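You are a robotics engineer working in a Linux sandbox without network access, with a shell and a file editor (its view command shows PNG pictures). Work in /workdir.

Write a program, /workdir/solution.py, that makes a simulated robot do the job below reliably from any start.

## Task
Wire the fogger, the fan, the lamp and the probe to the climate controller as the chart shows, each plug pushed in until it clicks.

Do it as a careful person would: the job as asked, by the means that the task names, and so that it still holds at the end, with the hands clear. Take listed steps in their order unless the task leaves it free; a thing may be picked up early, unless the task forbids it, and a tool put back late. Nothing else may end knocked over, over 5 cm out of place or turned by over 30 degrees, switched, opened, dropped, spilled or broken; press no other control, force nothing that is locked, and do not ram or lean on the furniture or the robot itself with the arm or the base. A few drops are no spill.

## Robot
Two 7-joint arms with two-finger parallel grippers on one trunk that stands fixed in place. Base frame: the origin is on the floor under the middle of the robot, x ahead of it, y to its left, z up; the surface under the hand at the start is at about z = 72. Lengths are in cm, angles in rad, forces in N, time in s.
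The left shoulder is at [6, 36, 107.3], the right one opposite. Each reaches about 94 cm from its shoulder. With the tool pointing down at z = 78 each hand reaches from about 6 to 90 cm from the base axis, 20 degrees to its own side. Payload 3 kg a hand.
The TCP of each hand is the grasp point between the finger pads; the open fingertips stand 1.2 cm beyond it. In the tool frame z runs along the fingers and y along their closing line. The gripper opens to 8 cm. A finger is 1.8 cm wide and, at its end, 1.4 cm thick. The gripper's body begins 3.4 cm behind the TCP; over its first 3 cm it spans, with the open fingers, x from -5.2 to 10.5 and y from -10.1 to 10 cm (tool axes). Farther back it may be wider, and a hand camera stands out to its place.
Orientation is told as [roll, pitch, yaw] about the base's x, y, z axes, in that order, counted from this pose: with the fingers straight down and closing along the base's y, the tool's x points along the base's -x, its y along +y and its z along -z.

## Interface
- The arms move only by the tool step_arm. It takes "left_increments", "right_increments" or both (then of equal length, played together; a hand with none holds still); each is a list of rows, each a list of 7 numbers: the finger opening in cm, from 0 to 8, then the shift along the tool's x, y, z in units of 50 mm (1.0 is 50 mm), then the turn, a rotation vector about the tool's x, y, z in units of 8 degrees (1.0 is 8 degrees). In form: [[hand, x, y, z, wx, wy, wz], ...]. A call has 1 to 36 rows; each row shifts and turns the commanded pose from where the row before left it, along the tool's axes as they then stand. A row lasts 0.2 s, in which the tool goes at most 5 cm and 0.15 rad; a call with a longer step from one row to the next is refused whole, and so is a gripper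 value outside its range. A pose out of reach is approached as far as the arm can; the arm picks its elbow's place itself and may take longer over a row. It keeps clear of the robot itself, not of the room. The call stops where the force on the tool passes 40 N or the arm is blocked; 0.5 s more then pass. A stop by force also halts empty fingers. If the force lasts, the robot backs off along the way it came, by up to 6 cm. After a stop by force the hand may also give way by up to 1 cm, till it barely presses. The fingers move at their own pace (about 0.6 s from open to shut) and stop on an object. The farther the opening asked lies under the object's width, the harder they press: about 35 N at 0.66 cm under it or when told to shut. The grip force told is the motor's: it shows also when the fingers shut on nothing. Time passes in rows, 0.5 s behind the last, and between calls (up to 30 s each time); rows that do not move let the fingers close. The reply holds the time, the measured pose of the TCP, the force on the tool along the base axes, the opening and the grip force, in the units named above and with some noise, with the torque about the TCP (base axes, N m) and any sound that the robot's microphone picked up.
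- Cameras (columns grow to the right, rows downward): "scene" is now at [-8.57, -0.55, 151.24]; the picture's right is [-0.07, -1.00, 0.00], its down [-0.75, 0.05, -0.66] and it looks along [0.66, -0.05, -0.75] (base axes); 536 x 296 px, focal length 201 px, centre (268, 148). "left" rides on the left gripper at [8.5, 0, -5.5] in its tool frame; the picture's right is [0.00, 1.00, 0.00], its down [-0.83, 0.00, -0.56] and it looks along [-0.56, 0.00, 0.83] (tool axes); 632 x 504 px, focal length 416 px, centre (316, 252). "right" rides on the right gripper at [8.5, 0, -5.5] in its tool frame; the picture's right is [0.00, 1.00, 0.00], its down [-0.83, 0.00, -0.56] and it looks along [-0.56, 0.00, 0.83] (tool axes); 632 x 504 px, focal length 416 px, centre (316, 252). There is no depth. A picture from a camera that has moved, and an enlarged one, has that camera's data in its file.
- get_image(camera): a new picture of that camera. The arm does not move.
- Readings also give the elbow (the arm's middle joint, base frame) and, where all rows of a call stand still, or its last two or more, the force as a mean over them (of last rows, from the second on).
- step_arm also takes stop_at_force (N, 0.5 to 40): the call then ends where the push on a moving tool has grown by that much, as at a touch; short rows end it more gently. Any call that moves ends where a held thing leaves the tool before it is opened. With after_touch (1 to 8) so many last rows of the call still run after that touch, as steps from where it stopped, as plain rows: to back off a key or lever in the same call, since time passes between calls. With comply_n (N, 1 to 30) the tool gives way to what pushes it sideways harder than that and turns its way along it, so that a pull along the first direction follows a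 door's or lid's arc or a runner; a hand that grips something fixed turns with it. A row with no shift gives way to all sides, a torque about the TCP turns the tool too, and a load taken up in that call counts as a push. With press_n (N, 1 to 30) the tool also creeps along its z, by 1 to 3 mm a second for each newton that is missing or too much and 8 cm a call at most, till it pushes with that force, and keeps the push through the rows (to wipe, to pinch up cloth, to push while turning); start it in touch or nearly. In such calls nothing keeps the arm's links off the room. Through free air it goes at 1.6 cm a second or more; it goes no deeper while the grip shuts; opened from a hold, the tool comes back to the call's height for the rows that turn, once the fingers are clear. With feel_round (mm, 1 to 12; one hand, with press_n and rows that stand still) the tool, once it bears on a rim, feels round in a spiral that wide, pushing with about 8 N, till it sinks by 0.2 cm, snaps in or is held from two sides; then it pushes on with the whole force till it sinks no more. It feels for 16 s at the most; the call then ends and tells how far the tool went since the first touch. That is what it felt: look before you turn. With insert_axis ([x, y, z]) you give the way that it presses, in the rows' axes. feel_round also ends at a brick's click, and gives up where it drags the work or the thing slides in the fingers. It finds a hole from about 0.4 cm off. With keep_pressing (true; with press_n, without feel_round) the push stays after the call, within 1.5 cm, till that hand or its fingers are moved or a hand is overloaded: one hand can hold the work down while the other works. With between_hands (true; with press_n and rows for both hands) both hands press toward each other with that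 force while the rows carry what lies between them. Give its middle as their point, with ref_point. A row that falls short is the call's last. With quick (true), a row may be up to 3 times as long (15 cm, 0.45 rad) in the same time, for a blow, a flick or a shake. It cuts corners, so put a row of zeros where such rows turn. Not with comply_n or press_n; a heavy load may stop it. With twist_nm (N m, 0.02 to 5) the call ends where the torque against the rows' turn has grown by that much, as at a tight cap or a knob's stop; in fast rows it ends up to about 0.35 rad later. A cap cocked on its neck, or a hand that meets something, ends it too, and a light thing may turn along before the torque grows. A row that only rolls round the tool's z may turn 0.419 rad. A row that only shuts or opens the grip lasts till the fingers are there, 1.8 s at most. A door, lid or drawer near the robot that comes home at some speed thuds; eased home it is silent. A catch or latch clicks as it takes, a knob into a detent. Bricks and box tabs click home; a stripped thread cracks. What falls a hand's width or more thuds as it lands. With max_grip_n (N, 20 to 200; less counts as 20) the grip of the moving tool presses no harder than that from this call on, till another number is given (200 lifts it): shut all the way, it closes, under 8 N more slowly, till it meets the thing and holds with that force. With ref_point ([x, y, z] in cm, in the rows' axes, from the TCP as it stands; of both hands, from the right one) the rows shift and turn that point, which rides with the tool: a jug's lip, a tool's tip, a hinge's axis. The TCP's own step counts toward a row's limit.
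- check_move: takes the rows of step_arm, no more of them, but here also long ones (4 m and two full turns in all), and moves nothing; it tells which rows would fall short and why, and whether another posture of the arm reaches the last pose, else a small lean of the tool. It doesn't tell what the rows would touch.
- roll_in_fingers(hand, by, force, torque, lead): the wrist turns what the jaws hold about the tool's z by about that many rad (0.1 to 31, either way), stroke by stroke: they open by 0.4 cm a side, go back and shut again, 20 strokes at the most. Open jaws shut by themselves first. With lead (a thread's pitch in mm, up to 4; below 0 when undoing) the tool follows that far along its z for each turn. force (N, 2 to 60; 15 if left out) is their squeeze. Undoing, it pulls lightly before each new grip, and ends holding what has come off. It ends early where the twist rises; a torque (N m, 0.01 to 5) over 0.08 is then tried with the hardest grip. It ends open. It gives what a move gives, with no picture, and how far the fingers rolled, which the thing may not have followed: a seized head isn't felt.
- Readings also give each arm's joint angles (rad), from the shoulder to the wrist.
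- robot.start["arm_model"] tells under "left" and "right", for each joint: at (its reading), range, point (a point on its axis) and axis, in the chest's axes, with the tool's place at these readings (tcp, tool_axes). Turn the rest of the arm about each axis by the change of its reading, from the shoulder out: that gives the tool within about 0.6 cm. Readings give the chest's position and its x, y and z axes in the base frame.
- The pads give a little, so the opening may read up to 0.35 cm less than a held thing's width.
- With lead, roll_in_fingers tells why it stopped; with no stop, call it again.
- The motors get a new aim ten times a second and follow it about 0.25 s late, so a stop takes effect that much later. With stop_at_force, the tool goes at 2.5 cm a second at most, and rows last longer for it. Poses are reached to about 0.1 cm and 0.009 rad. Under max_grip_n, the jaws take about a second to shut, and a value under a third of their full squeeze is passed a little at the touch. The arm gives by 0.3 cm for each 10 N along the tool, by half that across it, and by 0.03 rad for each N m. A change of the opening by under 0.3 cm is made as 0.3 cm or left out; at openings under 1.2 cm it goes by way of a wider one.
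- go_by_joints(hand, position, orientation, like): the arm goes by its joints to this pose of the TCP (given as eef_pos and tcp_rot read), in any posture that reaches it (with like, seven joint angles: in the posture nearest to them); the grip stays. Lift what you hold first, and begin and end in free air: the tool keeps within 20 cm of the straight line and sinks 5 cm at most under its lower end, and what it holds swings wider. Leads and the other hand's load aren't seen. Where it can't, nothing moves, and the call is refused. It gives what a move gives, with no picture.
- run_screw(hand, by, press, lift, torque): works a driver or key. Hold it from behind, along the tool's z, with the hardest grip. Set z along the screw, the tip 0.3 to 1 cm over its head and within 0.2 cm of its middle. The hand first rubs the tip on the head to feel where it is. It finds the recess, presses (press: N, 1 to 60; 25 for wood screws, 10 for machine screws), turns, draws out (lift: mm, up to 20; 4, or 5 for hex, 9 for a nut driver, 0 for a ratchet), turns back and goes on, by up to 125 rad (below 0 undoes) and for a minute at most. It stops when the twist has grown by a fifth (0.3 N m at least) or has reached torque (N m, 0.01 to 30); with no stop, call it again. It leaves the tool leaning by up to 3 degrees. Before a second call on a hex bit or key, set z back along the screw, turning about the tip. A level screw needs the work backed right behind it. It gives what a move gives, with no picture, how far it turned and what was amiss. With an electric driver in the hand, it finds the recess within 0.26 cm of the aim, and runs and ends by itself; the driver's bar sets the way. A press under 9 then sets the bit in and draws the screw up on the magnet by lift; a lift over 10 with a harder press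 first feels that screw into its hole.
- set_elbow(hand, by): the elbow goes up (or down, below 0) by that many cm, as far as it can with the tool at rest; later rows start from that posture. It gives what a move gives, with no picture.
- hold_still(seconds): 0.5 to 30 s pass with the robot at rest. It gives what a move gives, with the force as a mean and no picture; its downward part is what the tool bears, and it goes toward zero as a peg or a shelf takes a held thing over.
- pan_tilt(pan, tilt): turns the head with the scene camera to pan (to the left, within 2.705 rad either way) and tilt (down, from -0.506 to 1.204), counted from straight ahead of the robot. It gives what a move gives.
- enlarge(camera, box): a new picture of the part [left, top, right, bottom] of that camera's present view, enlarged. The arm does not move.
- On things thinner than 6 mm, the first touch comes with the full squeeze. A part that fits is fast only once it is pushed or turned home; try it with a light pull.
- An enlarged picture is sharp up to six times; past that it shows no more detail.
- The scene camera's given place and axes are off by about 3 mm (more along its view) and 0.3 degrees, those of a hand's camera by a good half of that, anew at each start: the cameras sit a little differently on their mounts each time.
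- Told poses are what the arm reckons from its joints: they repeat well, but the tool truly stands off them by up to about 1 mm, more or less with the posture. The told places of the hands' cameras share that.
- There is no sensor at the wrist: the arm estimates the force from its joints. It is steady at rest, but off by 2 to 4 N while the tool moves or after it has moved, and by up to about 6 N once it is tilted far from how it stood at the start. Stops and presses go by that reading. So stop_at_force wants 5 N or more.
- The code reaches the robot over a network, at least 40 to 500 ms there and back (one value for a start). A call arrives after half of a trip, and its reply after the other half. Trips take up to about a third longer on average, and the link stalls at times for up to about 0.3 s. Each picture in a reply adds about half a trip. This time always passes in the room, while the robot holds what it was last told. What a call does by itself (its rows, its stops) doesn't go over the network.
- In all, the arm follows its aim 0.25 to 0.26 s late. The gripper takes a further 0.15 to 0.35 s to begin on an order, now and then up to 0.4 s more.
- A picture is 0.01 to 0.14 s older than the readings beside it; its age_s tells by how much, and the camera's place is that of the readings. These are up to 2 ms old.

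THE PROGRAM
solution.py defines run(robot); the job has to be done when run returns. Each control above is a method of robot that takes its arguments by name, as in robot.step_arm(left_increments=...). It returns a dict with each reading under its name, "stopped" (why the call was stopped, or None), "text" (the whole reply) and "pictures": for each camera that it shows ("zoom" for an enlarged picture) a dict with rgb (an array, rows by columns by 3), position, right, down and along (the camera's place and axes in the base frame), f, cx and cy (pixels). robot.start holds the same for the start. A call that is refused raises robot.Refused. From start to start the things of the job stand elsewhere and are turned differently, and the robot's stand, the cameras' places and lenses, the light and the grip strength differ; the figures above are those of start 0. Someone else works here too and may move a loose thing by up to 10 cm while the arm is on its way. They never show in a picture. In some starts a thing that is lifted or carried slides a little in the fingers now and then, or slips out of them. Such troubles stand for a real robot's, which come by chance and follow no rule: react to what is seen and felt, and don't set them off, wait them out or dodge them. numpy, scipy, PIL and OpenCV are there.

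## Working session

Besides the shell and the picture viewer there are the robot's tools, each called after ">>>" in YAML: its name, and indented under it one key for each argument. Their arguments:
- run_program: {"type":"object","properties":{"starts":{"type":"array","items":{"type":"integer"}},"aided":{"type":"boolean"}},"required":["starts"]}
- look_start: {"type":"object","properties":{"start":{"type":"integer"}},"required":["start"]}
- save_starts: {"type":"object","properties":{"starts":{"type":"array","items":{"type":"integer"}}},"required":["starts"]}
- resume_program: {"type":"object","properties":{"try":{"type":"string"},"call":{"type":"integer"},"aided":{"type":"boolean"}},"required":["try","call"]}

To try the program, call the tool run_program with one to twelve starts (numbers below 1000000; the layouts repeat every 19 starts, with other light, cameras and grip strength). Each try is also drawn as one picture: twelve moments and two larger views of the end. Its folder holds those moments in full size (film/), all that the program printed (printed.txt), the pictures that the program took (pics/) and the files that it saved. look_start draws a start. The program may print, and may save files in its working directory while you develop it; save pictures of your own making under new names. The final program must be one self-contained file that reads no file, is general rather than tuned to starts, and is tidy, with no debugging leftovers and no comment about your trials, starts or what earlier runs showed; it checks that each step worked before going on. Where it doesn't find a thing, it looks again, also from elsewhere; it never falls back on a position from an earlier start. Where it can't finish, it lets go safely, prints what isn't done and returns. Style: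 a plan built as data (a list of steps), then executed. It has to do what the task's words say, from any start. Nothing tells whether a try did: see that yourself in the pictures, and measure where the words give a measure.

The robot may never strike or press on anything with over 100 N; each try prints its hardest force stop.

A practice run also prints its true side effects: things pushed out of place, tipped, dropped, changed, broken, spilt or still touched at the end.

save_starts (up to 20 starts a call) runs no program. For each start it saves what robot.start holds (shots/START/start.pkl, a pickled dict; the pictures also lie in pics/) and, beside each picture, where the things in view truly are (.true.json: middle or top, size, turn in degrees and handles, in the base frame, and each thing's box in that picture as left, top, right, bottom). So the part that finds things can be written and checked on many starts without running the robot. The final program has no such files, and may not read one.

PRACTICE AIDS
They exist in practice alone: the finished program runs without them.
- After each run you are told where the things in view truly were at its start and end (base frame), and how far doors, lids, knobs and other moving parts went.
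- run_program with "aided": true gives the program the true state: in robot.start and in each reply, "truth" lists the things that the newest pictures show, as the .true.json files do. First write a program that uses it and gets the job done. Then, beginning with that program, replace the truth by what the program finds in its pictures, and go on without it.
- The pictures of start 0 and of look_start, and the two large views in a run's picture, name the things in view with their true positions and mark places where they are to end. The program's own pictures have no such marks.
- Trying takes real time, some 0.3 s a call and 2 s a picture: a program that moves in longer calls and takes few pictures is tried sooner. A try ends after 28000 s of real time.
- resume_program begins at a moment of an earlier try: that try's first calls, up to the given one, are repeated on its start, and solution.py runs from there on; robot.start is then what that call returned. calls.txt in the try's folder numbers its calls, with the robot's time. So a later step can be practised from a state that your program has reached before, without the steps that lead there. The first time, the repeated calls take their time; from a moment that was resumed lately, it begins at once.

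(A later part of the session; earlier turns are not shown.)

```bash
cd /workdir; wc runs/010_start17/trace.txt; head -230 runs/010_start17/trace.txt | cut -c1-230
```

```text
  3638  64885 364209 runs/010_start17/trace.txt
   0    0.0 find_bench
   1    1.6     . step l 4  [49.95 24.01 26.03 180.09 0.17 -9.8] F [-0.7, 1.4, 2.0] w 8.0 j [0.2 -0.2 0.1 2.6 -0 0.6 0.3] el inf 
   2    1.6     . get_image {'camera': 'left'}
   3    4.4     . step r 7  [50 -30.07 25.95 -180.04 -0.11 -9.91] F [1.1, -0.3, -1.2] w 8.0 j [0.1 -0.2 0 2.7 -0 0.6 0.2] el inf 
   4    4.4     . get_image {'camera': 'right'}
   4    4.4   withdraw left
   6    9.4       . step l 16  [-17.37 3.56 29.99 107.86 -0.21 25.32] F [-0.1, 1.7, 0.9] w 8.0 j [0.3 0 0.1 2.2 -0.3 1.3 -0.7] el 118 
   7   11.1       . step l 4  [-16.97 3.01 30.98 89.89 0.05 34.21] F [0.6, 1.8, 1.3] w 8.0 j [0.3 0 0.2 2.2 -0.5 1.3 -0.8] el 118 
   7   11.1   withdraw right
   9   15.4       . step r 16  [-17.29 -48.88 30.02 -107.78 -0.16 25.38] F [1.2, 1.1, -3.3] w 8.0 j [0.2 -0.1 0 2.3 -0.4 1.2 -0.8] el 51 
  10   17.1       . step r 4  [-17.05 -48.97 31.08 -90.02 0.14 33.92] F [-0.6, 0.1, 0.1] w 8.0 j [0.2 -0.1 0.1 2.3 -0.6 1.2 -1] el 51 
  10   17.1   bench [68.7 18.24 72] [0.02 0 -0]
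  10   17.1 make_room left
  10   17.1   survey left
  11   18.2       . step l 1  [-17 3 30.99 90.03 0.09 34.09] F [0.3, 1.7, 0.6] w 8.0 j [0.3 0 0.2 2.2 -0.5 1.3 -0.8] el 118 
  12   18.2       . get_image {'camera': 'left'}
  12   18.2     Plug(blue [-17.41 16.02 0.7] [85.61 -0 0] q1.00) TRUE-est [-0.29 -0.16 -0] yaw 86.0 tilt 90
  12   18.2     Plug(red [-9.07 16.43 0.7] [87.93 -0 -0] q0.95) TRUE-est [-0.32 -0.17 0] yaw 88.0 tilt 90
  12   18.2     Plug(green [-4.11 16.77 0.7] [92.23 -0 -0] q1.00) TRUE-est [-0.28 0.1 0] yaw 93.0 tilt 90
  12   18.2     Plug(yellow [-6.63 2.44 0.7] [88.45 -0 -0] q1.00) TRUE-est [-0.27 -0.07 0] yaw 88.0 tilt 90
  12   18.2   move_out red/left Plug(red [-9.07 16.43 0.7] [87.93 -0 -0] q0.95)
  12   18.2     best_grasp red/left Plug(red [-9.07 16.43 0.7] [87.93 -0 -0] q0.95)
  13   18.2       -> Grasp([-9.06 16.83 1.56 87.93 0 20] open 2.5 straight False cost 5.0)
  13   18.2     pick red/left Plug(red [-9.07 16.43 0.7] [87.93 -0 -0] q0.95) Grasp([-9.06 16.83 1.56 87.93 0 20] open 2.5 straight False cost 5.0)
  15   22.8         . step l 10  [-8.89 16.73 8.59 87.98 -0.11 20] F [-1.0, 1.4, 0.8] w 2.44 j [0.1 0.5 -0 2.2 -0.6 0.6 -1] el 120 
  16   22.8         . get_image {'camera': 'left'}
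  17   25.2         . step l 5  [-9.16 16.84 3.34 87.94 -0.22 20] F [-0.3, 0.9, 0.0] w 2.44 j [0.1 0.6 -0 2.2 -0.7 0.5 -0.9] el 120 
  18   26.8         . step l 4 {'stop_at_force': 6} [-9.21 16.72 1.52 88 -0.22 20] F [-0.8, 1.1, 1.2] w 2.44 j [0.1 0.6 -0.1 2.1 -0.7 0.5 -0.9] el 119 
  19   28.4         . step l 2  [-9.21 16.74 1.54 87.93 0.22 20] F [-1.2, 1.8, 0.9] w 1.33 j [0.1 0.6 -0.1 2.1 -0.7 0.5 -0.9] el 119 
  20   30.1         . step l 4  [-9.25 16.8 6.03 87.89 0.11 20] F [-1.0, 0.1, 0.2] w 1.33 j [0.1 0.5 -0 2.2 -0.7 0.6 -0.9] el 120 
  20   30.1       measure_held left
  21   30.1           . get_image {'camera': 'left'}
  22   30.1           . enlarge {'camera': 'left', 'box': [180, 293, 444, 504]}
  22   30.1         held Plug(red [-9.07 16.39 5.23] [87.13 0.33 0.8] q0.75) rel Plug(red [-0.02 -0.2 -0.89] [-0.6 0.53 25.81] q0.75) TRUE-est [-0.22 -0.02 -0.03] yaw 87.0 tilt 90
  22   30.1     lay_down red/left Plug(red [-9.07 16.43 0.7] [87.93 -0 -0] q0.95)
  25   34.3         . step l 8  [-22.13 16.34 5.51 85.65 -0.38 20] F [0.9, 2.7, 0.1] w 1.33 j [0.2 0.3 -0.1 2.6 -1 0.4 -0.7] el 120 
  26   35.8         . step l 3  [-22.15 16.44 2.73 85.69 -0.27 20] F [-1.1, 0.9, 1.3] w 1.33 j [0.2 0.4 -0.2 2.5 -1 0.3 -0.6] el 119 
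  27   37.2         . step l 3 {'stop_at_force': 6} [-22.18 16.45 1.54 85.67 0.16 19.88] F [-0.8, 1.7, 4.5] w 1.33 j [0.2 0.5 -0.2 2.5 -1 0.3 -0.6] el 119 
  28   38.7         . step l 2  [-22.2 16.47 1.49 85.67 0.16 19.88] F [-2.2, 1.4, 4.3] w 2.62 j [0.2 0.5 -0.2 2.5 -1.1 0.3 -0.6] el 119 
  28   38.7       withdraw left
  29   40.7           . step l 6  [-22.14 16.45 8.99 85.67 0.16 19.88] F [0.4, 1.9, 0.3] w 2.62 j [0.1 0.2 -0.1 2.6 -0.8 0.5 -0.8] el 120 
  31   43.7           . step l 9  [-16.86 2.95 30.99 90.15 0.1 33.8] F [-0.8, 1.2, 0.5] w 2.62 j [0.3 0 0.2 2.2 -0.5 1.3 -0.8] el 118 
  31   43.7   survey left
  32   45.3       . step l 1  [-17.12 3.06 30.95 90.15 0.09 34.26] F [1.3, 1.8, 1.6] w 7.96 j [0.3 0 0.2 2.2 -0.5 1.3 -0.8] el 118 
  33   45.3       . get_image {'camera': 'left'}
  33   45.3     Plug(blue [-17.4 16.05 0.7] [86.3 -0 0] q1.00) TRUE-est [-0.3 -0.18 -0] yaw 86.0 tilt 90
  33   45.3     Plug(red [-22.11 16.35 0.7] [89.25 0 0] q1.00) TRUE-est [-0.18 -0.18 0] yaw 89.0 tilt 90
  33   45.3     Plug(green [-4.11 16.77 0.7] [92 -0 -0] q1.00) TRUE-est [-0.28 0.09 0] yaw 93.0 tilt 90
  33   45.3     Plug(yellow [-6.58 2.43 0.7] [88.27 -0 -0] q0.98) TRUE-est [-0.32 -0.07 0] yaw 88.0 tilt 90
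  33   45.3   move_out yellow/left Plug(yellow [-6.58 2.43 0.7] [88.27 -0 -0] q0.98)
  33   45.3     best_grasp yellow/left Plug(yellow [-6.58 2.43 0.7] [88.27 -0 -0] q0.98)
  34   45.3       -> Grasp([-6.75 2.32 1.6 33.27 0 45] open 5.6 straight False cost 7.7)
  34   45.3     pick yellow/left Plug(yellow [-6.58 2.43 0.7] [88.27 -0 -0] q0.98) Grasp([-6.75 2.32 1.6 33.27 0 45] open 5.6 straight False cost 7.7)
  36   50.0         . step l 10  [-6.68 2.27 8.62 33.04 0.08 45.15] F [0.5, 1.1, 2.9] w 5.56 j [0.4 0.5 -0 2.2 -1.7 0.6 -0.7] el 114 
  37   50.0         . get_image {'camera': 'left'}
  38   52.4         . step l 5  [-6.91 2.3 3.48 33.16 0.08 45.15] F [-0.5, 0.1, 3.7] w 5.56 j [0.4 0.6 -0 2.1 -1.8 0.6 -0.6] el 113 
  39   54.1         . step l 4 {'stop_at_force': 6} [-7.06 2.3 1.56 33.58 -0.12 44.92] F [-0.6, 0.1, 2.9] w 5.56 j [0.4 0.7 -0 2.1 -1.8 0.6 -0.5] el 112 
  40   55.9         . step l 2  [-7.01 2.3 1.58 33.56 -0.2 44.92] F [0.4, 0.3, 2.0] w 3.06 j [0.4 0.7 -0 2.1 -1.8 0.6 -0.5] el 112 
  41   57.5         . step l 4  [-7.06 2.3 6.07 33.56 -0.2 44.92] F [1.1, 0.4, 1.0] w 3.06 j [0.4 0.6 -0 2.1 -1.7 0.6 -0.6] el 113 
  41   57.5       measure_held left
  42   57.5           . get_image {'camera': 'left'}
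  43   57.5           . enlarge {'camera': 'left', 'box': [186, 293, 450, 504]}
  43   57.5         held Plug(yellow [-6.82 2.37 5.18] [82.04 -0.23 -0.5] q0.91) rel Plug(yellow [0.23 -0.07 -0.89] [48.48 -0.16 -0.3] q0.91) TRUE-est [-0.07 -0 0.02] yaw 82.0 tilt 90
  43   57.5     lay_down yellow/left Plug(yellow [-6.58 2.43 0.7] [88.27 -0 -0] q0.98)
  46   62.1         . step l 10  [-23.26 -4.04 5.63 36.32 0.2 44.98] F [0.1, -0.4, 1.9] w 3.06 j [0.6 0.4 0.1 2.4 -1.6 0.8 -0.4] el 110 
  47   63.5         . step l 3  [-23.22 -4.17 2.8 36.69 0 44.81] F [-0.9, -1.7, -0.1] w 3.06 j [0.6 0.5 0.1 2.4 -1.6 0.8 -0.3] el 109 
  48   64.9         . step l 3 {'stop_at_force': 6} [-23.21 -4.04 1.57 36.69 0 44.81] F [0.8, 0.1, 1.9] w 3.06 j [0.6 0.6 0.1 2.4 -1.6 0.8 -0.3] el 108 
  49   66.4         . step l 2  [-23.2 -4.04 1.57 36.69 0 44.81] F [1.1, -0.1, 1.9] w 4.37 j [0.6 0.6 0.1 2.4 -1.6 0.8 -0.3] el 108 
  49   66.4       withdraw left
  50   68.2           . step l 5  [-23.26 -4.03 9.01 36.57 0 44.69] F [0.3, 0.0, 1.2] w 4.37 j [0.5 0.3 0.1 2.5 -1.5 0.8 -0.5] el 112 
  52   71.5           . step l 10  [-17.07 3.07 31.04 90.03 -0.33 33.98] F [-1.5, 1.7, 1.1] w 4.37 j [0.4 0 0.1 2.2 -0.5 1.3 -0.8] el 118 
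  52   71.5   survey left
  53   73.0       . step l 1  [-16.97 2.93 30.94 89.98 0.19 34.09] F [-1.2, 2.3, 0.2] w 7.96 j [0.4 0 0.1 2.2 -0.5 1.3 -0.8] el 118 
  54   73.0       . get_image {'camera': 'left'}
  54   73.0     Plug(blue [-17.41 16.06 0.7] [85.72 -0 0] q1.00) TRUE-est [-0.29 -0.19 -0] yaw 86.0 tilt 90
  54   73.0     Plug(red [-22.14 16.36 0.7] [89.83 0 0] q0.98) TRUE-est [-0.16 -0.19 0] yaw 89.0 tilt 90
  54   73.0     Plug(green [-4.12 16.79 0.7] [92.09 -0 -0] q1.00) TRUE-est [-0.27 0.07 0] yaw 93.0 tilt 90
  54   73.0     Plug(yellow [-23.3 -3.23 0.7] [98.67 0 -0] q0.93) TRUE-est [-0.1 0 0] yaw 100.0 tilt 90
  54   73.0   move_out green/left Plug(green [-4.12 16.79 0.7] [92.09 -0 -0] q1.00)
  54   73.0     best_grasp green/left Plug(green [-4.12 16.79 0.7] [92.09 -0 -0] q1.00)
  55   73.0       -> Grasp([-4.12 16.79 1.32 92.09 0 0] open 2.5 straight False cost 5.0)
  55   73.0     pick green/left Plug(green [-4.12 16.79 0.7] [92.09 -0 -0] q1.00) Grasp([-4.12 16.79 1.32 92.09 0 0] open 2.5 straight False cost 5.0)
  57   77.6         . step l 10  [-4.06 16.75 8.38 92.15 -0.11 -0.29] F [0.4, 0.8, 2.6] w 2.53 j [-0.1 0.5 0.1 2.1 -0.1 0.5 -1.5] el 123 
  58   77.6         . get_image {'camera': 'left'}
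  59   80.0         . step l 5  [-4.24 16.81 2.99 92.21 0 0.29] F [-1.9, 1.0, 0.9] w 2.53 j [-0.1 0.7 0.1 2 -0.1 0.4 -1.4] el 123 
  60   81.7         . step l 4 {'stop_at_force': 6} [-4.26 16.82 1.37 92.09 0 -0.23] F [-0.2, 1.5, 1.0] w 2.53 j [-0.1 0.7 0.1 2 -0.1 0.4 -1.4] el 123 
  61   83.3         . step l 2  [-4.24 16.83 1.37 92.09 0 -0.23] F [-0.3, 1.4, 0.7] w 1.33 j [-0.1 0.7 0.1 2 -0.1 0.4 -1.4] el 123 
  62   85.0         . step l 4  [-4.29 16.76 5.84 92.09 0.11 -0.23] F [-0.8, 0.6, 1.0] w 1.33 j [-0.1 0.6 0.1 2.1 -0.1 0.5 -1.5] el 123 
  62   85.0       measure_held left
  63   85.0           . get_image {'camera': 'left'}
  64   85.0           . enlarge {'camera': 'left', 'box': [178, 288, 449, 504]}
  64   85.0         held Plug(green [-4.11 16.77 5.3] [91.97 0.06 2] q0.76) rel Plug(green [0.38 -0.18 -0.38] [-0.12 0.05 47.23] q0.76) TRUE-est [-0.18 0.1 -0.1] yaw 92.0 tilt 90
  64   85.0     lay_down green/left Plug(green [-4.12 16.79 0.7] [92.09 -0 -0] q1.00)
  67   98.4         . step l 16 {'stop_at_force': 14} [-22.7 -1 5.77 87.11 0.23 -0] F [0.3, 1.2, 0.1] w 1.33 j [0.3 0.4 0.1 2.6 -0.2 0.2 -1.1] el 115 
  68  103.0         . step l 6 {'stop_at_force': 14} [-28.13 -7.95 5.31 84.76 -0.4 -0.52] F [0.9, -0.8, 0.7] w 1.33 j [0.5 0.4 0.1 2.6 -0.2 0.2 -0.9] el 112 
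  69  104.5         . step l 3  [-28.23 -8.03 2.48 85.1 0.17 0] F [-2.1, -0.9, 0.0] w 1.33 j [0.5 0.5 0.1 2.6 -0.2 0.1 -0.9] el 111 
  70  106.2         . step l 3 {'stop_at_force': 6} [-28.19 -7.94 1.53 85.1 0.17 -0.11] F [-0.3, 1.3, 1.6] w 1.33 j [0.5 0.5 0.1 2.5 -0.2 0.1 -0.9] el 110 stopped in row 3 (left hand): the force on the tool changed by as much as w
  71  107.8         . step l 2  [-28.19 -7.93 1.53 85.1 0.17 -0.11] F [-0.3, 1.2, 1.7] w 2.62 j [0.5 0.5 0.1 2.5 -0.2 0.1 -0.9] el 110 
  71  107.8       withdraw left
  72  109.7           . step l 5  [-28.17 -7.94 9.04 85.21 0.23 -0.11] F [0.0, 1.5, 1.2] w 2.62 j [0.4 0.2 0.2 2.6 -0.1 0.3 -0.9] el 114 
  74  112.8           . step l 9  [-17.06 3.1 31.01 90.15 0.1 33.69] F [-0.3, -0.6, 0.4] w 2.62 j [0.4 0 0.1 2.2 -0.5 1.3 -0.8] el 118 
  74  112.8   survey left
  75  114.4       . step l 1  [-17.02 2.93 30.92 89.64 -0.24 34.09] F [-0.1, 1.3, 1.8] w 7.96 j [0.4 0 0.1 2.2 -0.5 1.3 -0.8] el 118 
  76  114.4       . get_image {'camera': 'left'}
  76  114.4     Plug(blue [-17.4 16.06 0.7] [85.94 -0 0] q1.00) TRUE-est [-0.29 -0.19 -0] yaw 86.0 tilt 90
  76  114.4     Plug(red [-22.11 16.37 0.7] [88.87 0 0] q0.94) TRUE-est [-0.18 -0.2 0] yaw 89.0 tilt 90
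  76  114.4     Plug(yellow [-23.43 -3.1 0.7] [102.68 0 -0] q0.90) TRUE-est [-0.17 0.06 0] yaw 102.0 tilt 90
  76  114.4 make_room right
  76  114.4   survey right
  77  116.5       . step r 1  [-17.02 -48.96 31.02 -90.2 0.14 33.8] F [-0.9, 0.2, -1.7] w 8.0 j [0.2 -0.1 0.1 2.3 -0.6 1.2 -1] el 51 
  78  116.5       . get_image {'camera': 'right'}
  78  116.5     Plug(blue [-21.34 -40.87 0.7] [-93.71 0 -0] q0.97) TRUE-est [0.03 -0.07 0] yaw -94.0 tilt 90
  78  116.5     Plug(red [-12.03 -53.23 0.7] [-91.28 0 0] q1.00) TRUE-est [0.01 -0.01 0] yaw -92.0 tilt 90
  78  116.5     Plug(yellow [-8.69 -61.19 0.7] [-92.31 0 0] q1.00) TRUE-est [-0.03 -0.04 0] yaw -92.0 tilt 90
  78  116.5   move_out yellow/right Plug(yellow [-8.69 -61.19 0.7] [-92.31 0 0] q1.00)
  78  116.5     best_grasp yellow/right Plug(yellow [-8.69 -61.19 0.7] [-92.31 0 0] q1.00)
  79  116.5       -> Grasp([-8.69 -61.19 1.56 -47.31 0 20] open 4.8 straight False cost 7.6)
  79  116.5     pick yellow/right Plug(yellow [-8.69 -61.19 0.7] [-92.31 0 0] q1.00) Grasp([-8.69 -61.19 1.56 -47.31 0 20] open 4.8 straight False cost 7.6)
  81  120.9         . step r 9  [-8.73 -61.17 8.63 -46.98 -0.16 20.4] F [1.7, 1.3, -0.3] w 4.8 j [-0.1 0.4 -0.1 2.3 -1 0.2 -1.6] el 47 
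  82  120.9         . get_image {'camera': 'right'}
  83  123.3         . step r 5  [-8.74 -61.31 3.3 -47.15 -0.16 19.71] F [-1.1, -1.7, -0.1] w 4.8 j [0 0.6 -0.2 2.2 -1.1 0.1 -1.4] el 48 
  84  124.9         . step r 4 {'stop_at_force': 6} [-8.75 -61.19 1.58 -47.28 0.11 20] F [1.4, -0.4, 0.0] w 4.8 j [0.1 0.7 -0.3 2.2 -1.1 0.1 -1.3] el 49 
  85  127.1         . step r 2  [-8.74 -61.19 1.6 -47.68 0.11 20] F [1.1, -1.5, 0.3] w 1.33 j [0.1 0.7 -0.3 2.2 -1.1 0.1 -1.3] el 49 
  86  128.7         . step r 4  [-8.73 -61.15 6.08 -47.17 0.11 20.11] F [-0.2, -1.2, -0.5] w 1.33 j [-0 0.5 -0.2 2.3 -1 0.2 -1.5] el 48 
  86  128.7       measure_held right
  87  128.7           . get_image {'camera': 'right'}
  88  128.7           . enlarge {'camera': 'right', 'box': [183, 293, 447, 504]}
  88  128.7         held Plug(yellow [-8.8 -61.15 4.81] [-47.25 -0.02 -2.04] q0.84) rel Plug(yellow [0.5 -0.06 -1.17] [-0.13 -0.09 22.85] q0.84) TRUE-est [0.09 -0.18 0.39] yaw -47.0 tilt 90
  88  128.7     lay_down yellow/right Plug(yellow [-8.69 -61.19 0.7] [-92.31 0 0] q1.00)
  91  132.5         . step r 6  [-16.94 -58.08 5.98 -84.98 0.11 20.11] F [-1.3, -0.1, -1.3] w 1.33 j [0.1 0.4 -0.2 2.5 -0.8 0.4 -0.9] el 51 
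  92  134.0         . step r 3  [-16.92 -57.97 3.18 -84.75 0.11 20.11] F [0.2, -1.0, -1.0] w 1.33 j [0.2 0.5 -0.2 2.4 -0.9 0.3 -0.8] el 51 
  93  135.4         . step r 3 {'stop_at_force': 6} [-17 -58.04 1.95 -84.91 -0.48 20.11] F [-0.3, 0.4, -2.0] w 1.33 j [0.2 0.5 -0.2 2.4 -0.9 0.3 -0.8] el 52 
  94  136.9         . step r 2  [-16.99 -58.05 1.97 -84.91 -0.48 20] F [-0.3, 0.4, -1.9] w 2.62 j [0.2 0.5 -0.2 2.4 -0.9 0.3 -0.8] el 52 
  94  136.9       withdraw right
  95  138.8           . step r 5  [-17.05 -58.09 8.98 -84.87 -0.38 20] F [0.0, 0.3, -0.5] w 2.62 j [0.1 0.3 -0.2 2.5 -0.8 0.4 -1] el 50 
  97  141.7           . step r 8  [-16.96 -48.88 30.99 -90.41 0 33.98] F [0.1, -0.4, 0.3] w 2.62 j [0.3 -0.1 0 2.3 -0.6 1.2 -0.9] el 51 
  97  141.7   survey right
  98  143.5       . step r 1  [-16.96 -49.09 31.01 -89.95 0 33.98] F [-0.2, 0.3, -0.5] w 8.0 j [0.3 -0.1 0 2.3 -0.6 1.2 -1] el 51 
  99  143.5       . get_image {'camera': 'right'}
  99  143.5     Plug(blue [-21.34 -40.86 0.7] [-93.72 -0 -0] q0.96) TRUE-est [0.03 -0.07 0] yaw -94.0 tilt 90
  99  143.5     Plug(red [-15.1 -52.91 0.7] [-105.36 -0 0] q0.91) TRUE-est [-0.02 0.07 0] yaw -106.0 tilt 90
  99  143.5     Plug(yellow [-17.1 -58.92 0.7] [-97.53 0 0] q1.00) TRUE-est [-0.01 -0.01 -0] yaw -97.0 tilt 90
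  99  143.5 connect blue/left
  99  143.5   try_connecting blue/left
  99  143.5     survey left (0, 0, 0)
 100  145.5         . step l 1  [-17.01 3.02 31.02 90.1 -0.24 34.09] F [-2.3, 0.8, 2.1] w 7.96 j [0.4 0 0.1 2.2 -0.5 1.3 -0.8] el 118 
 101  145.5         . get_image {'camera': 'left'}
 101  145.5       Plug(blue [-17.4 16.01 0.7] [86.06 -0 0] q1.00) TRUE-est [-0.29 -0.14 0] yaw 86.0 tilt 90
 101  145.5       Plug(red [-22.11 16.33 0.7] [90.94 0 -0] q1.00) TRUE-est [-0.18 -0.07 0] yaw 91.0 tilt 90
 101  145.5       Plug(yellow [-23.52 -2.98 0.7] [104.71 0 -0] q0.98) TRUE-est [-0.17 0.05 0] yaw 105.0 tilt 90
 101  145.5     best_grasp blue/left Plug(blue [-17.4 16.01 0.7] [86.06 -0 0] q1.00)
 102  145.5       -> Grasp([-17.47 15.05 1.6 86.06 0 45] open 2.5 straight True cost 0.0)
 102  145.5     pick blue/left Plug(blue [-17.4 16.01 0.7] [86.06 -0 0] q1.00) Grasp([-17.47 15.05 1.6 86.06 0 45] open 2.5 straight True cost 0.0)
 104  149.6         . step l 9  [-17.64 15.02 8.62 86.12 0.16 44.86] F [-1.2, 1.7, 1.5] w 2.48 j [0.3 0.4 -0.1 2.4 -1 0.9 -0.5] el 116 
 105  149.6         . get_image {'camera': 'left'}
 106  152.0         . step l 5  [-17.46 15.03 3.38 86.24 0.16 44.86] F [-0.6, 0.9, 0.8] w 2.48 j [0.3 0.6 -0.1 2.3 -1.1 0.9 -0.4] el 114 
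 107  153.6         . step l 4 {'stop_at_force': 6} [-17.45 15.05 1.6 86.12 0.16 44.86] F [-1.4, 2.8, 0.8] w 2.48 j [0.3 0.6 -0.1 2.3 -1.1 0.8 -0.4] el 114 
 108  155.3         . step l 2  [-17.45 15.04 1.6 86.22 0.2 45.44] F [-0.6, 1.7, 0.6] w 1.33 j [0.3 0.6 -0.1 2.3 -1.1 0.8 -0.4] el 114 
 109  156.9         . step l 4  [-17.5 15.04 6.05 86.16 0.2 44.92] F [-1.1, 2.6, 0.7] w 1.33 j [0.3 0.5 -0.1 2.3 -1 0.9 -0.5] el 115 
 109  156.9       measure_held left
 110  156.9           . get_image {'camera': 'left'}
 111  156.9           . enlarge {'camera': 'left', 'box': [184, 279, 444, 486]}
 111  156.9         held Plug(blue [-17.23 15.94 5.17] [86.44 -5 -4.15] q0.60) rel Plug(blue [0.92 -0.21 -0.88] [0.27 -5.21 -4.08] q0.60) TRUE-est [-0.26 -0.07 0.03] yaw 86.0 tilt 89
 111  156.9     plug_in blue/left Plug(blue [-17.4 16.01 0.7] [86.06 -0 0] q1.00)
 111  156.9       choose_roll blue/left [0 2.5 4]
 112  156.9         -> 0
 114  162.3         . step l 13  [-7.84 2.73 6.97 -0.12 -0.26 49.33] F [0.7, -0.5, 2.2] w 1.33 j [0.3 0.5 -0.1 2.2 -2.7 0.4 -0.2] el 115 
 115  162.3         . get_image {'camera': 'left'}
 116  162.3         . enlarge {'camera': 'left', 'box': [258, 117, 390, 222]}
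 116  162.3       fit_ring View [0 2.5 4]
 116  162.3         -> ([-0.16 2.25 4.22], 1.00)
 116  162.3       measure_held left View
 117  162.3           . enlarge {'camera': 'left', 'box': [197, 278, 458, 486]}
 117  162.3         held Plug(blue [-6.88 2.64 6.22] [1.59 -5.53 2.31] q0.64) rel Plug(blue [0.9 -0.09 -0.82] [2.1 -5.12 -2.03] q0.64) TRUE-est [-0.11 0.03 -0.12] yaw 0.0 tilt 94
 118  165.8         . step l 5  [-4.09 2.35 4.97 -2.37 -0.23 47.1] F [0.0, -1.0, 0.9] w 1.33 j [0.3 0.7 -0 2 -2.7 0.3 -0.2] el 115 
 119  166.8         . step l 1  [-3.98 2.41 5 -2.25 0.35 47.1] F [-1.0, -0.7, 1.6] w 1.33 j [0.3 0.7 -0.1 2 -2.7 0.3 -0.2] el 114 
 120  172.5         . step l 10 {'press_n': 22, 'feel_round': 3} [-2.59 2.35 4.98 -1.42 0.68 45.67] F [1.0, -2.1, 0.3] w 1.33 j [0.3 0.7 -0.1 1.9 -2.6 0.3 -0.3] el 114 stopped in row 10 (left hand): it sank and bears again, or is 
 120  172.5       let_go blue/left
 121  174.1           . step l 2  [-2.59 2.36 4.98 -1.42 0.68 45.67] F [1.7, -1.7, 1.0] w 2.62 j [0.3 0.7 -0.1 1.9 -2.6 0.3 -0.3] el 114 
 122  176.6           . step l 8  [-7.08 2.34 11.84 -1.46 0.64 45.67] F [0.6, -2.6, 1.5] w 2.62 j [0.4 0.4 -0.1 2.1 -2.6 0.3 -0.4] el 115 
 123  176.6           . get_image {'camera': 'left'}
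 123  176.6         is_home blue/left View
 123  176.6           -> True
 123  176.6         withdraw left
 125  181.2             . step l 15  [-16.98 2.92 31.16 90.09 0 34.03] F [-0.7, -0.1, 0.4] w 2.62 j [0.7 0 -0.2 2.2 -0.5 1.3 -0.8] el 118 
 125  181.2 connect blue/right
 125  181.2   try_connecting blue/right
 125  181.2     survey right (0, 0, 0)
 126  182.3         . step r 1  [-16.96 -48.97 31.01 -89.95 0 33.98] F [0.2, 0.4, -0.9] w 8.0 j [0.3 -0.1 0 2.3 -0.6 1.2 -1] el 51 
 127  182.3         . get_image {'camera': 'right'}
 127  182.3       Plug(blue [-21.58 -43.3 0.7] [-92.11 0 -0] q1.00) TRUE-est [-0.03 -0.03 0] yaw -93.0 tilt 90
 127  182.3       Plug(red [-15.1 -52.89 0.7] [-105.48 -0 0] q0.91) TRUE-est [-0.01 0.06 -0] yaw -106.0 tilt 90
 127  182.3       Plug(yellow [-17.1 -58.88 0.7] [-97.14 0 0] q1.00) TRUE-est [-0.01 -0.05 -0] yaw -97.0 tilt 90
 127  182.3     best_grasp blue/right Plug(blue [-21.58 -43.3 0.7] [-92.11 0 -0] q1.00)
 128  182.3       -> Grasp([-21.54 -42.34 1.6 -92.11 0 45] open 2.5 straight True cost 0.0)
 128  182.3     pick blue/right Plug(blue [-21.58 -43.3 0.7] [-92.11 0 -0] q1.00) Grasp([-21.54 -42.34 1.6 -92.11 0 45] open 2.5 straight True cost 0.0)
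 130  186.3         . step r 8  [-21.57 -42.42 8.61 -92.21 0.2 44.98] F [0.7, -0.9, -0.1] w 2.44 j [0.4 0.4 0.1 2.3 -0.8 1.1 -0.4] el 59 
 131  186.3         . get_image {'camera': 'right'}
 132  188.8         . step r 5  [-21.6 -42.5 3.36 -92.93 0 45.09] F [0.6, 0.1, -0.6] w 2.44 j [0.4 0.6 0.1 2.3 -0.9 1 -0.3] el 60 
 133  190.4         . step r 4 {'stop_at_force': 6} [-21.48 -42.41 1.63 -92.81 0 45.09] F [0.8, -0.3, -0.6] w 2.44 j [0.4 0.6 0.1 2.2 -0.9 1 -0.3] el 60 
 134  192.1         . step r 2  [-21.48 -42.4 1.65 -92.81 0 45.03] F [0.7, -0.3, -0.5] w 1.33 j [0.4 0.6 0.1 2.2 -0.9 1 -0.3] el 60 
 135  193.7         . step r 4  [-21.48 -42.4 6.06 -92.89 -0.08 45.09] F [1.3, -0.5, -2.4] w 1.33 j [0.4 0.5 0.1 2.3 -0.8 1 -0.3] el 59 
 135  193.7       measure_held right
 136  193.7           . get_image {'camera': 'right'}
 137  193.7           . enlarge {'camera': 'right', 'box': [190, 278, 448, 483]}
 137  193.7         held Plug(blue [-21.46 -43.42 4.94] [-94.48 -0.09 -0.86] q0.74) rel Plug(blue [1.02 0.08 -1.13] [-1.58 -0.01 -0.96] q0.74) TRUE-est [-0.05 0.09 0.26] yaw -93.0 tilt 90
 137  193.7     plug_in blue/right Plug(blue [-21.58 -43.3 0.7] [-92.11 0 -0] q1.00)
 137  193.7       choose_roll blue/right [0 -40 4]
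 138  193.7         -> 0
 140  201.8         . step r 14 {'stop_at_force': 14} [-7.94 -40.14 7.11 1.68 0 45.78] F [-0.4, -0.3, 0.2] w 1.33 j [0.2 0.5 0 2.2 -2.7 0.4 -0.3] el 55 
 141  201.8         . get_image {'camera': 'right'}
 142  201.8         . enlarge {'camera': 'right', 'box': [248, 108, 382, 214]}
 142  201.8       fit_ring View [0 -40 4]
 142  201.8         -> ([-0.21 -40.33 3.84], 1.00)
 142  201.8       measure_held right View
 143  201.8           . enlarge {'camera': 'right', 'box': [182, 279, 435, 481]}
 143  201.8         held Plug(blue [-6.84 -40.28 5.93] [1.58 -0.04 3.77] q0.67) rel Plug(blue [1.08 -0.17 -1.19] [-0.1 -0.04 2.99] q0.67) TRUE-est [-0.07 0.14 0.27] yaw 1.0 tilt 91
 144  205.2         . step r 5  [-4.21 -40.09 5.05 0.47 0 42.28] F [1.0, -0.3, -1.8] w 1.33 j [0.2 0.7 -0 2 -2.6 0.3 -0.4] el 55 
 145  206.3         . step r 1  [-4.07 -40.12 5.15 -0.11 0 41.71] F [-0.5, -1.0, -0.7] w 1.33 j [0.2 0.7 -0 2 -2.6 0.2 -0.4] el 56 
 146  207.3         . step r 1  [-4.18 -40.12 5.08 0.03 0.08 42.23] F [0.5, -1.1, -1.3] w 1.33 j [0.3 0.7 -0 2 -2.6 0.2 -0.4] el 56 
 147  216.2         . step r 10 {'press_n': 22, 'feel_round': 3} [-3.07 -40.16 5.22 -0.25 0.18 39.42] F [-0.9, 0.9, -0.7] w 1.33 j [0.3 0.7 -0.1 1.9 -2.5 0.1 -0.4] el 56 stopped in row 10 (right hand): it sank and bears again, or 
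 148  219.1         . step r 10 {'press_n': 30} [-3.04 -40.15 5.27 -0.21 0.09 38.39] F [-29.7, -4.6, 5.6] w 1.33 j [0.3 0.7 -0.1 1.9 -2.5 0.1 -0.5] el 56 
 149  220.9         . step r 5  [-4.85 -40.18 5.12 -0.22 0 39.19] F [-0.1, -0.4, -0.5] w 1.33 j [0.3 0.7 -0.1 2 -2.5 0.2 -0.4] el 56 
 149  220.9       !! the right arm fell short of its pose
 149  220.9     !! the right arm fell short of its pose
 149  220.9   recover right
 150  223.4       . step r 5 {'stop_at_force': 30} [-8.9 -40.09 5.14 -0.22 0 39.19] F [0.6, -0.8, -1.4] w 1.33 j [0.3 0.6 -0 2.1 -2.6 0.3 -0.4] el 56 
 151  225.6       . step r 4 {'stop_at_force': 6} [-8.91 -40.11 1.84 -0.22 0 39.19] F [1.4, -1.1, 2.3] w 1.33 j [0.2 0.7 0 2.1 -2.6 0.3 -0.3] el 56 
 152  227.3       . step r 2  [-8.95 -40.12 1.8 -0.27 0.09 39.19] F [2.7, -0.4, 1.1] w 2.61 j [0.2 0.7 0 2.1 -2.6 0.3 -0.3] el 56 
 152  227.3     withdraw right
```

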